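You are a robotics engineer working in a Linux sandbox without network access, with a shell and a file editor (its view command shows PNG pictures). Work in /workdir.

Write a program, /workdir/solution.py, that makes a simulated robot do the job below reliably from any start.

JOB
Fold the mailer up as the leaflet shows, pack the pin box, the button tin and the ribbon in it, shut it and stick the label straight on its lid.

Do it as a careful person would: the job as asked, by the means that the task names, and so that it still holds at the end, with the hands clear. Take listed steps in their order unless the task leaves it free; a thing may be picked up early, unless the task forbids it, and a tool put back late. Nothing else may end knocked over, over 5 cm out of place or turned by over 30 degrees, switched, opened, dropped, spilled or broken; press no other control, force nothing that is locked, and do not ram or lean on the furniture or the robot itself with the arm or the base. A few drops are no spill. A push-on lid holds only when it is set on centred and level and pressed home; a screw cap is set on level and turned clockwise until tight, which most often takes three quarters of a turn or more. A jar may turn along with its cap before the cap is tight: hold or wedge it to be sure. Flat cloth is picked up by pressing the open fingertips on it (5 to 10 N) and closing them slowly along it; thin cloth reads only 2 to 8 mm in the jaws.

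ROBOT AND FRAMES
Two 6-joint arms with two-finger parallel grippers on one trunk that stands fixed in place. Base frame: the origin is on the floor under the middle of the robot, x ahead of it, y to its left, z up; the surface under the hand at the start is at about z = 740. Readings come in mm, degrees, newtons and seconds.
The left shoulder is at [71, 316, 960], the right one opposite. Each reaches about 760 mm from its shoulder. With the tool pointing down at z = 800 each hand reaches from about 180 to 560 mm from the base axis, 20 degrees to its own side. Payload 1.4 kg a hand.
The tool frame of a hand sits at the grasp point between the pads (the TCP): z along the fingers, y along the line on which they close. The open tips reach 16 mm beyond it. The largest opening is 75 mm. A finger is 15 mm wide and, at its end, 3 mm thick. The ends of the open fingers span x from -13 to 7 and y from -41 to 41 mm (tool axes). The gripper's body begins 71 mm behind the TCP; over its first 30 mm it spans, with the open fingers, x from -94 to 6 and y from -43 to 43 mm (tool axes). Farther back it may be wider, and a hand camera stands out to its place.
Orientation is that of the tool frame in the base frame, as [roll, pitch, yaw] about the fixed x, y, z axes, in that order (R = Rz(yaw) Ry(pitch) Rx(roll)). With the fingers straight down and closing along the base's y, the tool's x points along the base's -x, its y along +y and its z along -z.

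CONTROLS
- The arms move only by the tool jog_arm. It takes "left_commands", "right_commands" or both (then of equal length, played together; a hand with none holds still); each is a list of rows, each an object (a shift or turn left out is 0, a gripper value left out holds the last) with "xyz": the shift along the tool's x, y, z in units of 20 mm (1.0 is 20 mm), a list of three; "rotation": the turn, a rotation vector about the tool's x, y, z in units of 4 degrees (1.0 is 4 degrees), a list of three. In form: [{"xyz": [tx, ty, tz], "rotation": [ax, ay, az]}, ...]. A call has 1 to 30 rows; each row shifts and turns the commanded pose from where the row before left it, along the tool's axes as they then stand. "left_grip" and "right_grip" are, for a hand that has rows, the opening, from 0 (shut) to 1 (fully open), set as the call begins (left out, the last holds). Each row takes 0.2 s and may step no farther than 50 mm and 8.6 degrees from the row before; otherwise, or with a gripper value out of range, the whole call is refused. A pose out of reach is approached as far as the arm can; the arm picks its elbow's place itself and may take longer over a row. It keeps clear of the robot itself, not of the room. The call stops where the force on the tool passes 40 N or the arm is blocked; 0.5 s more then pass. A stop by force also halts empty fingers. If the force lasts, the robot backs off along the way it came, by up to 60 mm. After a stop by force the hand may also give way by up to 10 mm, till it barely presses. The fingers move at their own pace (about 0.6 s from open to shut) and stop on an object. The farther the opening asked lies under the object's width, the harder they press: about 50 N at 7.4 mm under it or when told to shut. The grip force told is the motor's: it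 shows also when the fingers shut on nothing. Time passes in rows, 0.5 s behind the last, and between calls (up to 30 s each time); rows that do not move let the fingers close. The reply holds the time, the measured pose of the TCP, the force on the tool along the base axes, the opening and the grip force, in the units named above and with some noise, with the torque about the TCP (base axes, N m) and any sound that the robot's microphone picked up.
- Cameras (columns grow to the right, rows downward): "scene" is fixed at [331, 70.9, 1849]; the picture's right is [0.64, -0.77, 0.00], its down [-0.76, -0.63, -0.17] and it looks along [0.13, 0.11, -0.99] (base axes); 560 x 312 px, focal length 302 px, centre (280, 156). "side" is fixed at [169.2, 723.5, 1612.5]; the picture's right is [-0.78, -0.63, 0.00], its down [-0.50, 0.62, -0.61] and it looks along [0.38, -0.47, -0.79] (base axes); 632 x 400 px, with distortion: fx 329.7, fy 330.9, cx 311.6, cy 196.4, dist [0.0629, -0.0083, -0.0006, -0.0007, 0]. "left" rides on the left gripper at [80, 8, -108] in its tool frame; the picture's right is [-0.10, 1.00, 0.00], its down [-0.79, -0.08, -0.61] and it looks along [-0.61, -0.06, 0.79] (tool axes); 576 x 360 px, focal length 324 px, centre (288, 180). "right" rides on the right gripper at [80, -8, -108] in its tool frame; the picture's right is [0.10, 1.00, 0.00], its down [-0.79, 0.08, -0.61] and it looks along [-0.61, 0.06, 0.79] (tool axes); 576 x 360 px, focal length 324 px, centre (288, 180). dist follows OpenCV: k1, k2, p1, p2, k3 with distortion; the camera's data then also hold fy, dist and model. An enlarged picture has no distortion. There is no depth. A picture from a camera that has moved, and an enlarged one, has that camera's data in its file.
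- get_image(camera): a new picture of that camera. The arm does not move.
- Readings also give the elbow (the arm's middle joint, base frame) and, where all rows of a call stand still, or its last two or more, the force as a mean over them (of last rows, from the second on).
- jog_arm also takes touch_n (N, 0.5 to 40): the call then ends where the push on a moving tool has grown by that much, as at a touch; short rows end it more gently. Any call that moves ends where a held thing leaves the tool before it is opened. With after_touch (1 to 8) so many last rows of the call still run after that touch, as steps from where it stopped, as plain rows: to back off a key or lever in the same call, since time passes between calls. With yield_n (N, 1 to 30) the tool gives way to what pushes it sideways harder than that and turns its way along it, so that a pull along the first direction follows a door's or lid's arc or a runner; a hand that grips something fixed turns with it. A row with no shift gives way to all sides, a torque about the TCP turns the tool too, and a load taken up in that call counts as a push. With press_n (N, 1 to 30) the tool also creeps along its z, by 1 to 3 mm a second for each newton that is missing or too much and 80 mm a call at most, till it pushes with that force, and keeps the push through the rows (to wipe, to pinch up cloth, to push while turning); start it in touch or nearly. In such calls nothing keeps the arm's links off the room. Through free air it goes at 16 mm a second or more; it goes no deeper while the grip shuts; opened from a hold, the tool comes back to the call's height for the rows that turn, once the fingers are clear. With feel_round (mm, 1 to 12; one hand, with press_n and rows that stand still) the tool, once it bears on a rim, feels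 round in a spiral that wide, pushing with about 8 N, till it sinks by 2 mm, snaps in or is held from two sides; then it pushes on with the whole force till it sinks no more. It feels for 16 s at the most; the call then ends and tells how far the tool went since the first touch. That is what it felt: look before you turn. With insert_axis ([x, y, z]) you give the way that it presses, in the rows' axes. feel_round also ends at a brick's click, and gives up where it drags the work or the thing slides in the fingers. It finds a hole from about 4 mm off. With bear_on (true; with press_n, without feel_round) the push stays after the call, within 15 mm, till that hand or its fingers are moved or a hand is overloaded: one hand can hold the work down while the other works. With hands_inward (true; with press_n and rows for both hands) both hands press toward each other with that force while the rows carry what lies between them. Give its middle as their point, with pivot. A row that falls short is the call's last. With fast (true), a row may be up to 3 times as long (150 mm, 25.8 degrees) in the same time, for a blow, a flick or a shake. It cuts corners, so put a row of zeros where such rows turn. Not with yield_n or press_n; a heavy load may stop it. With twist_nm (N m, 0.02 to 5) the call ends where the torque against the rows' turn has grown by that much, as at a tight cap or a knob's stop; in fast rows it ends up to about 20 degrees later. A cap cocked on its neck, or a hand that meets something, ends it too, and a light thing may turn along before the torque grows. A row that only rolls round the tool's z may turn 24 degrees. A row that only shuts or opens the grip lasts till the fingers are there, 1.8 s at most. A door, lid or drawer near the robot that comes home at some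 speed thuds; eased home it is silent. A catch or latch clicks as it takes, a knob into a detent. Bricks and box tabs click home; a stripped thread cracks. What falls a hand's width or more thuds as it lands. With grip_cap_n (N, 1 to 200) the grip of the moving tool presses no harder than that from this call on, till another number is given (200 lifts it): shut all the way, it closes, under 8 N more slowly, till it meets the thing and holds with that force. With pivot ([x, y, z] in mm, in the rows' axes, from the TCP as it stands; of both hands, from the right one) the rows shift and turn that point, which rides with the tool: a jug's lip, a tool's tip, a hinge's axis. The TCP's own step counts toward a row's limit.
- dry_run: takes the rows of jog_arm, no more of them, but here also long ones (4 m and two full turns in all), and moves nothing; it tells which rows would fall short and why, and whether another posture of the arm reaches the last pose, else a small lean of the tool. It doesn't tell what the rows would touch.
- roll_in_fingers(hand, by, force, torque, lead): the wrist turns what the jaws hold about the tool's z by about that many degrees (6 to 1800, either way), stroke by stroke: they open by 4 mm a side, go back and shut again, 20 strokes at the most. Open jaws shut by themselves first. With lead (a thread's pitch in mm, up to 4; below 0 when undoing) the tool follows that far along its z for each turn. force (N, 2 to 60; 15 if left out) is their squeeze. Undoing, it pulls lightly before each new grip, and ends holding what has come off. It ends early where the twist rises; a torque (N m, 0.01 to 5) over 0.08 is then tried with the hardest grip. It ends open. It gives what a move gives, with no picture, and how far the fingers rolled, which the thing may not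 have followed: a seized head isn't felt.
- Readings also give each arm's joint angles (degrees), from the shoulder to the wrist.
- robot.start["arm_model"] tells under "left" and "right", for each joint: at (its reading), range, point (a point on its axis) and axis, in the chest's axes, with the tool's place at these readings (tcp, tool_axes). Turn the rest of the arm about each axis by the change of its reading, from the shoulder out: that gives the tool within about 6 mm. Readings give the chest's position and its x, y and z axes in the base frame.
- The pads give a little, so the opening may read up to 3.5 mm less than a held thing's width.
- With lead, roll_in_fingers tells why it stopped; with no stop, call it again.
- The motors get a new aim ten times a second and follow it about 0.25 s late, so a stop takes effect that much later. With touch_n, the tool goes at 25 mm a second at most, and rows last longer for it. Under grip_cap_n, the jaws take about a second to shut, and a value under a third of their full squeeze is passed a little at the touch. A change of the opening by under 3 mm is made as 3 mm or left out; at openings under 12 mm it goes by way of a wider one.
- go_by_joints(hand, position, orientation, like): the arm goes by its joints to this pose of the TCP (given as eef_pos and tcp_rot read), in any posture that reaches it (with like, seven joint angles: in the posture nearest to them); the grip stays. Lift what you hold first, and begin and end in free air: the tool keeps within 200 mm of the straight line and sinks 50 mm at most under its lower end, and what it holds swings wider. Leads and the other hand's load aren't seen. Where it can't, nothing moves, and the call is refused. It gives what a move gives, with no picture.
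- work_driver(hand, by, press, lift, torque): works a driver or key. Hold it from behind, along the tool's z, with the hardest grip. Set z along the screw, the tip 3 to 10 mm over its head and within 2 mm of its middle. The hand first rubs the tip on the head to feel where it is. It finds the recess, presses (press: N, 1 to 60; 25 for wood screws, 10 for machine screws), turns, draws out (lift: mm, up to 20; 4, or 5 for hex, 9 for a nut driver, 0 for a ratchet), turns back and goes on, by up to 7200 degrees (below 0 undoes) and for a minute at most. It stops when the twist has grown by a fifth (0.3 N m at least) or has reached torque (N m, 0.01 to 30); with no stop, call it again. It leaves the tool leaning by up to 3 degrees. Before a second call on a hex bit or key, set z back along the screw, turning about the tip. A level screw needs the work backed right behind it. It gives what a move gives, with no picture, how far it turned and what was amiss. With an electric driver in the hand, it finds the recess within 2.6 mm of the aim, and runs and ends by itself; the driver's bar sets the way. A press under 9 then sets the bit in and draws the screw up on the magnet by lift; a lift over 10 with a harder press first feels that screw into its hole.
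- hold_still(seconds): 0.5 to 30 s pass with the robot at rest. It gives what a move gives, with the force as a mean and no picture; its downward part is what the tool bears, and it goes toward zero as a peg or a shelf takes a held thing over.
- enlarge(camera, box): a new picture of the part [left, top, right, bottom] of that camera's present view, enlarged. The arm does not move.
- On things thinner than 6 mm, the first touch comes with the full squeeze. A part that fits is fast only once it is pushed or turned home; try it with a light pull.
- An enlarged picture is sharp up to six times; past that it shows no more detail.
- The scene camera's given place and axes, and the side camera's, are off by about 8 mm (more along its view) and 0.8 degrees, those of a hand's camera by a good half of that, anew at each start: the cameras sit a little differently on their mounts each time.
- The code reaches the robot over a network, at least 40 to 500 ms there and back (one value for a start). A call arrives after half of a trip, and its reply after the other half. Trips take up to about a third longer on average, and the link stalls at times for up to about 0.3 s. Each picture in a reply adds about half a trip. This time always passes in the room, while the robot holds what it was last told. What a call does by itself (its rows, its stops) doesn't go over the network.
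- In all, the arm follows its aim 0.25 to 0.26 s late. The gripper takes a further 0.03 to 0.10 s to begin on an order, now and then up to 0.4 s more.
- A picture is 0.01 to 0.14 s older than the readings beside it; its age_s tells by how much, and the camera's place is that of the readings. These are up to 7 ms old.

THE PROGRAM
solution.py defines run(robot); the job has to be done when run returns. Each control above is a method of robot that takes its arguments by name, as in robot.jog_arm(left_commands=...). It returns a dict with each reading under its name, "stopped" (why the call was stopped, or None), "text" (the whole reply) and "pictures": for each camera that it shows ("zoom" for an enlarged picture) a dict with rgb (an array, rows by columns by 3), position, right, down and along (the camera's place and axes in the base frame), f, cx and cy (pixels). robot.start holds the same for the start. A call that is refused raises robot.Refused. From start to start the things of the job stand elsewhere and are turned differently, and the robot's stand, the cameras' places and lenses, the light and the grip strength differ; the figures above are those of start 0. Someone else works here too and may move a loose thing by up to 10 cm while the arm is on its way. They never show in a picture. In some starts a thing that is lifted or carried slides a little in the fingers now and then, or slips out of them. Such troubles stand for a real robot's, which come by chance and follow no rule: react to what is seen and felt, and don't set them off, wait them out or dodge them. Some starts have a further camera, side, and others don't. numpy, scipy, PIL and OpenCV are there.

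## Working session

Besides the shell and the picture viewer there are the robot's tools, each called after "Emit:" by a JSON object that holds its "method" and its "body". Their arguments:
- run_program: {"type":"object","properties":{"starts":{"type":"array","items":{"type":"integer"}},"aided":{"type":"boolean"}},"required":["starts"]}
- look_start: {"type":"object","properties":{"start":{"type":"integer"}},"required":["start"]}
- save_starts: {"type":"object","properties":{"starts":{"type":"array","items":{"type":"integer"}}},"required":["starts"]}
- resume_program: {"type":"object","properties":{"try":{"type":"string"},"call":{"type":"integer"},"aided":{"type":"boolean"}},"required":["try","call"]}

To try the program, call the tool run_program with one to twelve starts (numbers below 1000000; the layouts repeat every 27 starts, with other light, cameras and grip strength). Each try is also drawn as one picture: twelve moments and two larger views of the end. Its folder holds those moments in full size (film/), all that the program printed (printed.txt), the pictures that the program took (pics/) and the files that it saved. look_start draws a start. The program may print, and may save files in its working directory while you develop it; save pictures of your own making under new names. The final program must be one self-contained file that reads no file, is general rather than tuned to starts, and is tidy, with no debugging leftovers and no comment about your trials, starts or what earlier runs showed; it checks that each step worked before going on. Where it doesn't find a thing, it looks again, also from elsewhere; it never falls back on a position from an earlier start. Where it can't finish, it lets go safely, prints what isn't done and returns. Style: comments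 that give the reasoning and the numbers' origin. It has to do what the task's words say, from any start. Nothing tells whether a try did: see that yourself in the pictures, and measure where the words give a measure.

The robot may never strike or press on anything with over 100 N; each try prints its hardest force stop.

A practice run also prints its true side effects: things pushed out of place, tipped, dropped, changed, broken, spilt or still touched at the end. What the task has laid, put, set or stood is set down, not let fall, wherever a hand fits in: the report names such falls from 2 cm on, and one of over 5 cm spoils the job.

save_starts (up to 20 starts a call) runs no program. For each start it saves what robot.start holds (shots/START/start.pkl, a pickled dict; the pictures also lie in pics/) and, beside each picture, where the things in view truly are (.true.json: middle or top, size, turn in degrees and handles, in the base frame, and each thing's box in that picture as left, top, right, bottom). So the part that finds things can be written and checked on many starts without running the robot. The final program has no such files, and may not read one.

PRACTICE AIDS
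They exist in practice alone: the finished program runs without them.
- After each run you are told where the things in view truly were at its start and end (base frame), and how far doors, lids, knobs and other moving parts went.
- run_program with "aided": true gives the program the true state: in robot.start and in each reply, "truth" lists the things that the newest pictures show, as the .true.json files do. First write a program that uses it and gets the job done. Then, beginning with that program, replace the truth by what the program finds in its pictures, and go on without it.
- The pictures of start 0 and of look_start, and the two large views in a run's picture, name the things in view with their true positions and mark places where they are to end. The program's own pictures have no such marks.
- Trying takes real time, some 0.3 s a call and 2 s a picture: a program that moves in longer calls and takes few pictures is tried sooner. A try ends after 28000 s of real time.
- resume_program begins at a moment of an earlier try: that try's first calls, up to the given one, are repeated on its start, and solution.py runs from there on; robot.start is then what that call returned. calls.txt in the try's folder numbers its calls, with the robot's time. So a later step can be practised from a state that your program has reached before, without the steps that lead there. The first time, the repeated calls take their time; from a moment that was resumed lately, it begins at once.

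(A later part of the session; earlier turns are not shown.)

```bash
cd /workdir && ls && wc -l src/*.py
```

```text
__pycache__
b.sh
dry.py
emodel.py
ex.py
exp.py
geo.py
lay.pkl
lib.py
m1.png
m2.png
maps.pkl
maps.py
mont.py
old
outl.py
pics
pnp.py
rect.png
rect.py
rect2.py
runs
shots
show_true.py
solution.py
src
start0
stats.py
stiff.py
t.py
t1.py
t2.py
t3.py
t4.py
t_cal.py
t_fit.py
t_flex.py
t_hand.py
t_lay.py
tips.py
track.py
v.py
   247 src/arm.py
   164 src/base.py
    59 src/box.py
    57 src/cal.py
   123 src/dev.py
    91 src/find.py
   125 src/fit.py
   319 src/fold.py
    69 src/label.py
   134 src/lid.py
    96 src/mot0.py
    66 src/old_lift.py
    88 src/pack.py
    90 src/plan.py
   211 src/see.py
    61 src/shape.py
   248 src/work.py
  2248 total
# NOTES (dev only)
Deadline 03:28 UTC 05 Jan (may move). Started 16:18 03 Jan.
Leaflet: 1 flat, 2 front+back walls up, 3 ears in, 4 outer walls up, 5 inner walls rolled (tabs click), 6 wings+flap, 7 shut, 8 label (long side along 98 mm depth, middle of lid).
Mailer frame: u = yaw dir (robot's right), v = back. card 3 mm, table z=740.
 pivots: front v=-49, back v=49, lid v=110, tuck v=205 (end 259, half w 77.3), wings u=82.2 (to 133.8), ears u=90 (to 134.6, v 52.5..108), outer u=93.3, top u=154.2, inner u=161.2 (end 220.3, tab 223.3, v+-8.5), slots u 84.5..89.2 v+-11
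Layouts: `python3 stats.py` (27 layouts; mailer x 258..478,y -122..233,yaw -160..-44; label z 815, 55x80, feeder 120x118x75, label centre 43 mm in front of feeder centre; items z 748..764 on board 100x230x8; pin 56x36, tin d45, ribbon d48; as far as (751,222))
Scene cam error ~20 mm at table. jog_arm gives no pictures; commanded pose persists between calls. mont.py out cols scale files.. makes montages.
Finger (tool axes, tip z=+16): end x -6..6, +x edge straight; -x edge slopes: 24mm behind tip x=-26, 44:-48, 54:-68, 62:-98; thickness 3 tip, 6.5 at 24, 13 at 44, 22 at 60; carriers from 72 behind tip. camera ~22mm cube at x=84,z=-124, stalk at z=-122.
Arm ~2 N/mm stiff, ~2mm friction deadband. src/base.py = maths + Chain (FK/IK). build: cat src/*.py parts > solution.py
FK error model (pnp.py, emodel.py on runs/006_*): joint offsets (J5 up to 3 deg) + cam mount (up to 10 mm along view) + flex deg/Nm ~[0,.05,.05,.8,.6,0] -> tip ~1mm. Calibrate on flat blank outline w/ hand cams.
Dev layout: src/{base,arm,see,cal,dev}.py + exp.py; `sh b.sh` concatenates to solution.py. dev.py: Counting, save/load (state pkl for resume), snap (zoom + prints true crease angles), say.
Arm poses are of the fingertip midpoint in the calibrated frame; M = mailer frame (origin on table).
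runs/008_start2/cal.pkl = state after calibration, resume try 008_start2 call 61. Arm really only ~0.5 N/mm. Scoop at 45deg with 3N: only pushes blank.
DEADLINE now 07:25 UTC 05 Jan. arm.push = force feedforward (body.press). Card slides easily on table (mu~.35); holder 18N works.
Edge lift WORKS: finger inner face at 15deg from vertical, tip on table, push 4N toward hinge, then raise (friction).
Wrist roll: right hand tool x (camera side) can point +u, -v and diagonals between/around, NOT -u or +v; left mirrored. `python3 dry.py` runs solution.py on a kinematic stand-in (reach check).
```

```bash
cd /workdir && cat src/base.py src/arm.py
```

```text
import copy
import functools
import itertools
import re

import numpy as np
import cv2
from scipy import ndimage
from scipy.optimize import least_squares
from scipy.spatial import cKDTree
from scipy.spatial.transform import Rotation as Rot

X, Y, Z = np.eye(3)


class Trouble(Exception):
    """A step that could not be done; the text says which."""


# ---------------------------------------------------------------------------------------------- geometry

def vec(*a):
    return np.array(a, float)


def unit(a):
    a = np.asarray(a, float)
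    return a / np.linalg.norm(a)


def sin(deg):
    return np.sin(np.radians(deg))


def cos(deg):
    return np.cos(np.radians(deg))


def way(deg):
    return vec(cos(deg), sin(deg), 0)


def heading(v):
    return np.degrees(np.arctan2(v[1], v[0]))


def wrap(deg, period=360):
    return (deg + period / 2) % period - period / 2


def turn(axis, deg):
    return cv2.Rodrigues(unit(axis) * np.radians(deg))[0]


def rotvec(R):
    return Rot.from_matrix(R).as_rotvec()


def pose(p, R=np.eye(3)):
    T = np.eye(4)
    T[:3, :3], T[:3, 3] = R, p
    return T


def nudge(x):
    """A small pose change from six numbers: mm and a rotation vector in degrees."""
    return pose(x[:3], cv2.Rodrigues(np.radians(x[3:6]))[0])


def inv(T):
    return pose(-T[:3, :3].T @ T[:3, 3], T[:3, :3].T)


def apply(T, pts):
    return np.asarray(pts, float) @ T[:3, :3].T + T[:3, 3]


def shifted(T, by):
    return pose(T[:3, 3] + by, T[:3, :3])


def about(point, axis, deg):
    R = turn(axis, deg)
    return pose(point - R @ np.asarray(point, float), R)


def axes(z, x=None, y=None):
    """Tool axes with the fingers along z, and x or y as near as can be to the given one."""
    z = unit(z)
    x = np.cross(y, z) if x is None else np.asarray(x, float)
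    x = unit(x - z * (z @ x))
    return np.column_stack([x, np.cross(z, x), z])


def between(A, B, t):
    R = A[:3, :3] @ cv2.Rodrigues(t * rotvec(A[:3, :3].T @ B[:3, :3]))[0]
    return pose(A[:3, 3] + t * (B[:3, 3] - A[:3, 3]), R)


def gap(A, B):
    return np.linalg.norm(A[:3, 3] - B[:3, 3]), np.degrees(np.linalg.norm(rotvec(A[:3, :3].T @ B[:3, :3])))


def cross(a, b):
    """np.cross for rows of three, without its overhead."""
    return a[..., [1, 2, 0]] * b[..., [2, 0, 1]] - a[..., [2, 0, 1]] * b[..., [1, 2, 0]]


class Chain:
    """The arm's six joints, from robot.start["arm_model"] (its third entry is a dummy)."""
    REAL = [0, 1, 3, 4, 5, 6]
    # Rough masses (kg) of upper arm, forearm, the two wrist links and the gripper of an arm this size.
    MASS = np.triu(np.tile([1.2, 1.0, 0.45, 0.35, 0.6], (6, 1)), -1)

    def __init__(self, model, chest):
        self.q0 = np.array(model['at'])[self.REAL]
        self.axis = np.array([unit(a) for a in np.array(model['axis'])[self.REAL]])
        self.point = np.array(model['point'])[self.REAL] + chest
        self.lo, self.hi = np.array(model['range'])[self.REAL].T
        self.tool = pose(np.array(model['tcp']) + chest, Rot.from_matrix(np.array(model['tool_axes']).T).as_matrix())
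        self.K = np.array([[[0, -a[2], a[1]], [a[2], 0, -a[0]], [-a[1], a[0], 0]] for a in self.axis])
        self.KK = self.K @ self.K

    def joints(self, q):
        """Tool pose, and each joint's axis and point, at these angles."""
        a = np.radians(q - self.q0)[:, None, None]
        Rs = np.eye(3) + np.sin(a) * self.K + (1 - np.cos(a)) * self.KK
        R, t, ax, pt = np.eye(3), np.zeros(3), [], []
        for Ri, w, p in zip(Rs, self.axis, self.point):
            ax.append(R @ w)
            pt.append(R @ p + t)
            R = R @ Ri
            t = pt[-1] - R @ p
        return pose(t, R) @ self.tool, np.array(ax), np.array(pt)

    def fk(self, q):
        return self.joints(q)[0]

    def weight(self, q):
        """Torque of the arm's own weight on each joint (N m)."""
        T, ax, pt = self.joints(q)
        middles = np.vstack([(pt[1:4] + pt[2:5]) / 2, pt[5], apply(T, [-44, 0, -90])])
        lever = self.MASS @ middles - self.MASS.sum(1)[:, None] * pt
        return 9.81e-3 * (cross(lever, -Z) * ax).sum(1)

    def ik(self, T, q, lever=200):
        """Joint angles for T near q, and what is left of the error (mm; a turn counts at this lever)."""
        q, last = np.array(q, float), np.inf
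        for i in range(40):
            F, ax, pt = self.joints(q)
            e = np.r_[T[:3, 3] - F[:3, 3], lever * cv2.Rodrigues(T[:3, :3] @ F[:3, :3].T)[0].ravel()]
            left = np.linalg.norm(e)
            if left < 0.05 or (i > 8 and left > 0.995 * last):
                break
            last = left
            J = np.vstack([cross(ax, F[:3, 3] - pt).T, lever * ax.T])
            damp = lever ** 2 / 400 * np.eye(6)
            dq = np.degrees(np.linalg.solve(J.T @ J + damp, J.T @ e))
            pinned = ((q <= self.lo) & (dq < 0)) | ((q >= self.hi) & (dq > 0))
            if pinned.any():
                J[:, pinned] = 0
                dq = np.degrees(np.linalg.solve(J.T @ J + damp, J.T @ e))
            q = np.clip(q + dq * min(1, 25 / (np.abs(dq).max() + 1e-9)), self.lo, self.hi)
        return q, left


# ---------------------------------------------------------------------------------------------- the arms

TIP = 16.0                                      # the fingertips lie this far beyond the TCP
FLEX = vec(0, 0.05, 0.05, 0.75, 0.55, 0)        # degrees that each joint sags, unseen by its motor, per N m of weight
GIVE = vec(0.06, 0.06, 0.06, 0.42, 0.42, 0.42)  # the same per N m of push, from pressing a fingertip on the table
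STICK = vec(0.28, 0.65, 0.45, 0.38, 0.40, 0.45)  # degrees by which friction lets each joint trail its aim
STIFF = vec(80, 80, 80, 10, 10, 10)             # N m per radian between a joint and its aim


class Arm:
    """One arm. Poses are those of the point between the fingertips, where it truly is (see calibrate)."""

    def __init__(self, name, start):
        self.name = name
        self.side = 1 if name == 'right' else -1
        self.chain = Chain(start['arm_model'][name], np.array(start['chest position']))
        self.offset = np.zeros(6)               # error of each motor's zero, degrees
        self.read(start)
        self.mount = inv(self.reading) @ Picture(start['pictures'][name]).T
        self.grip = 1.0
        self.load = 0                           # how far beyond the fingertips the middle of a carried thing lies
        self.contact = np.zeros(3)              # where the hand pushes, from between the fingertips in tool axes
        self.resync()

    def read(self, reply):
        n = self.name
        self.reading = pose(reply[n + '_eef_pos'], Rot.from_euler('xyz', reply[n + '_tcp_rot'], degrees=True).as_matrix())
        self.q = self.chain.ik(self.reading, np.array(reply[n + '_joint angles'])[Chain.REAL])[0]
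        self.force = np.array(reply.get(n + '_mean force', reply[n + '_force']))
        self.width = reply[n + '_width']

    def resync(self):
        """The robot takes its present pose as its aim at the start and after a stop."""
        self.sent, self.aim_q, self.lead = self.reading.copy(), self.q.copy(), np.zeros(6)
        self.wanted = self.q.copy()
        self.push = np.zeros(3)                 # force that the fingertips are to put on what they touch, N

    def bend(self, q):
        return self.offset + FLEX * self.chain.weight(q)

    def tool(self, q):
        return self.chain.fk(q + self.bend(q))

    def tips(self, q):
        return self.tool(q) @ pose(TIP * Z)

    @property
    def torque(self):
        """What the joints put on the things touched, from how far they trail their aims (N m)."""
        return STIFF * np.radians(self.wanted - self.q)

    @property
    def felt(self):
        """The force that the fingertip puts on what it touches. The joints with the least friction count most."""
        T, ax, pt = self.chain.joints(self.q)
        doubt = STIFF * np.radians(STICK)
        return np.linalg.lstsq(cross(ax, apply(T, TIP * Z + self.contact) - pt) / 1000 / doubt[:, None], self.torque / doubt, rcond=None)[0]

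    @property
    def now(self):
        return self.tips(self.q - GIVE * self.torque)

    @property
    def aim(self):
        return self.tips(self.aim_q)

    def follow(self, T, q, lever=200):
        """Motor angles near q that put the fingertips at T, and the error left."""
        true, left = self.chain.ik(T @ pose(-TIP * Z), q + self.bend(q), lever)
        return true - self.bend(true - self.offset), left

    def solve(self, T):
        """As follow, but from any posture; joints at their very ends count as error."""
        best = None
        for seed in [self.aim_q] + [vec(self.aim_q[0], 30, 85, 35, 90, roll) for roll in (0, 85, -85)]:
            q, left = self.follow(T, seed)
            left += max(0, 1.5 - self.room(q))
            if best is None or left < best[1]:
                best = q, left
            if left < 0.5:
                break
        return best

    def room(self, q):
        return np.min(np.r_[q - self.chain.lo, self.chain.hi - q])

    def path(self, way, mm, deg):
        """Motor angles, row by row, along straight lines through the poses of way."""
        out, A, q = [], self.aim, self.aim_q
        for B in way:
            d, a = gap(A, B)
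            n = max(1, int(np.ceil(max(d / mm, a / deg) - 1e-6)))
            for i in range(n):
                q, left = self.follow(between(A, B, (i + 1) / n), q)
                if left > 6:
                    raise Trouble(f'the {self.name} arm cannot reach {B[:3, 3].round()}')
                out.append(q)
            A = B
        return out

    def row(self, q, fast=False):
        """The jog row toward q. Each joint is aimed ahead by its friction, in the way that it last moved."""
        if len(q) > 6:
            q, self.push = q[:6], q[6:]
        self.lead = np.clip(self.lead + 6 * (q - self.aim_q), -STICK, STICK)
        self.aim_q = q
        return self.send(fast)

    def strained(self, q, push, contact):
        """The angles to aim the soft joints at, so that they stand at q and push with that force."""
        T, ax, pt = self.chain.joints(q)
        return q + cross(ax, apply(T, TIP * Z + contact) - pt) @ push / 1000 * (np.degrees(1 / STIFF) + GIVE)

    def force_for(self, shift):
        """By how much the push has to grow to shift a free fingertip that far."""
        T, ax, pt = self.chain.joints(self.q)
        J = cross(ax, apply(T, TIP * Z + self.contact) - pt)
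        return np.linalg.solve(J.T / STIFF @ J / 1000, shift)

    def send(self, fast=False):
        self.wanted = self.strained(self.aim_q, self.push, self.contact)
        T = self.chain.fk(np.clip(self.wanted + self.lead, self.chain.lo + 0.3, self.chain.hi - 0.3))
        d, a = gap(self.sent, T)
        T = between(self.sent, T, min(1, (3 if fast else 1) / max(d / 49.5, a / 8.5, 0.1)))
        D, self.sent = inv(self.sent) @ T, T
        return {'xyz': (D[:3, 3] / 20).tolist(), 'rotation': (np.degrees(rotvec(D[:3, :3])) / 4).tolist()}


class Body:
    """Both arms and the cameras."""

    def __init__(self, robot):
        self.robot = robot
        self.left, self.right = Arm('left', robot.start), Arm('right', robot.start)
        self.arms = (self.left, self.right)
        self.heard = ''

    def other(self, arm):
        return self.left if arm is self.right else self.right

    def take(self, reply):
        for arm in self.arms:
            arm.read(reply)
        self.heard += ''.join(line for line in reply['text'].splitlines() if line.startswith('heard'))
        return reply

    def play(self, paths, **options):
        """Run the paths {arm: motor angles} together.

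        Card that springs out of the jaws stops a call, and so may the jolt when it gives under a push; then go on."""
        n, first, jolts = max(map(len, paths.values())), 0, 0
        while first < n:
            args, last = dict(options), min(n, first + 30)
            for arm, path in paths.items():
                args[arm.name + '_commands'] = [arm.row(path[min(i, len(path) - 1)], options.get('fast')) for i in range(first, last)]
                args[arm.name + '_grip'] = arm.grip
            reply = self.take(self.robot.jog_arm(**args))
            stop = re.search(r'row (\d+) \((\w+) hand\): the (held thing|force)', reply['text'])
            jolts += bool(stop) and stop[3] == 'force'
            if stop and (stop[3] != 'force' or jolts < 3 and np.linalg.norm(getattr(self, stop[2]).push) > 10):
                self.anchor(*self.arms)
                paths = {arm: paths.get(arm, [arm.aim_q]) for arm in self.arms}
                last, n = first + int(stop[1]) - 1, n + 2
            elif reply['stopped'] or 'out of reach' in reply['text']:
                self.anchor(*self.arms)
                for arm in self.arms:
                    arm.resync()
                raise Trouble('an arm was stopped on its way')
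            first = last

    def anchor(self, *arms):
        """After a stop the robot aims at wherever it was just then. Rows are relative, so give it a known aim."""
        for arm in arms:
            arm.sent = arm.reading
            self.take(self.robot.go_by_joints(hand=arm.name, position=arm.sent[:3, 3].tolist(), like=np.insert(arm.q, 2, 0).tolist(),
                                              orientation=Rot.from_matrix(arm.sent[:3, :3]).as_euler('xyz', degrees=True).tolist()))

    def move(self, arm, *way, mm=25, deg=6, **options):
        return self.play({arm: arm.path(way, mm, deg)}, **options)

    def shift(self, arm, by, **options):
        return self.move(arm, shifted(arm.aim, by), **options)

    def rise(self, arm, height):
        """Straight up to this height over the table; where a joint ends, the wrist leans instead."""
        T, path = arm.aim, [arm.aim_q]
        for z in np.arange(T[2, 3] + 25, TABLE + height + 25, 25):
            path.append(arm.follow(shifted(T, (min(z, TABLE + height) - T[2, 3]) * Z), path[-1], lever=40)[0])
        return len(path) == 1 or self.play({arm: path[1:]})

    def press(self, arm, force, rows=4):
        """Ease the push of the fingertips over to this force (a vector, N)."""
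        start, out = arm.push, []
        for t in np.arange(1, rows + 1) / rows:
            arm.push = start + t * (force - start)
            out.append(arm.send())
        self.take(self.robot.jog_arm(**{arm.name + '_commands': out}))

    def set_grip(self, arm, width, **options):
        arm.grip = float(np.clip(width / 75, 0, 1))
        self.play({arm: [arm.aim_q] * 4}, **options)

    def wait(self, seconds=0.5):
        self.take(self.robot.hold_still(seconds=seconds))

    def settle(self, *arms, within=0.8):
        """In free air: work off what friction has left between the fingertips and their aim."""
        for _ in range(5):
            off = [arm for arm in arms if gap(arm.now, arm.aim)[0] > within]
            if not off:
                return
            for arm in off:
                miss = arm.aim_q - arm.q
                back = (miss * arm.lead < 0) & (np.abs(miss) > 0.07)
                arm.lead = np.clip(np.where(back, 0.8 * STICK * np.sign(miss), arm.lead + miss), -2.5, 2.5)
            self.take(self.robot.jog_arm(**{arm.name + '_commands': [arm.send(), {}] for arm in off}))

    def swing(self, arm, T):
        """Rows to T through free air: the fingertips go straight, and the wrist turns the way its joints allow."""
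        q1, left = arm.solve(T)
        if left > 6:
            raise Trouble(f'the {arm.name} arm cannot reach {T[:3, 3].round()}')
        q0, p0, p1 = arm.aim_q, arm.aim[:3, 3], T[:3, 3]
        n = int(max(np.linalg.norm(p1 - p0) / 32, np.abs(q1 - q0).max() / 5.5, gap(arm.aim, T)[1] / 6)) + 1
        out = []
        for t in np.arange(1, n + 1) / n:
            q = q0 + t * (q1 - q0)
            straight, left = arm.follow(pose(p0 + t * (p1 - p0), arm.tips(q)[:3, :3]), q)
            out.append(straight if left < 30 else q)
        return out + [q1]

    def fly(self, arm, T):
        return self.play({arm: self.swing(arm, T)})

    def look(self, camera, box=None):
        """A new picture; that of a hand camera carries the calibrated place of its camera."""
        arm = {'left': self.left, 'right': self.right}.get(camera)
        if box is None:
            pic = Picture(self.robot.get_image(camera=camera)['pictures'][camera])
        else:
            pic = Picture(self.robot.enlarge(camera=camera, box=[int(round(b)) for b in box])['pictures']['zoom'])
        if arm:
            pic.q = arm.q.copy()
            pic.T = arm.tool(arm.q) @ arm.mount
        return pic
```

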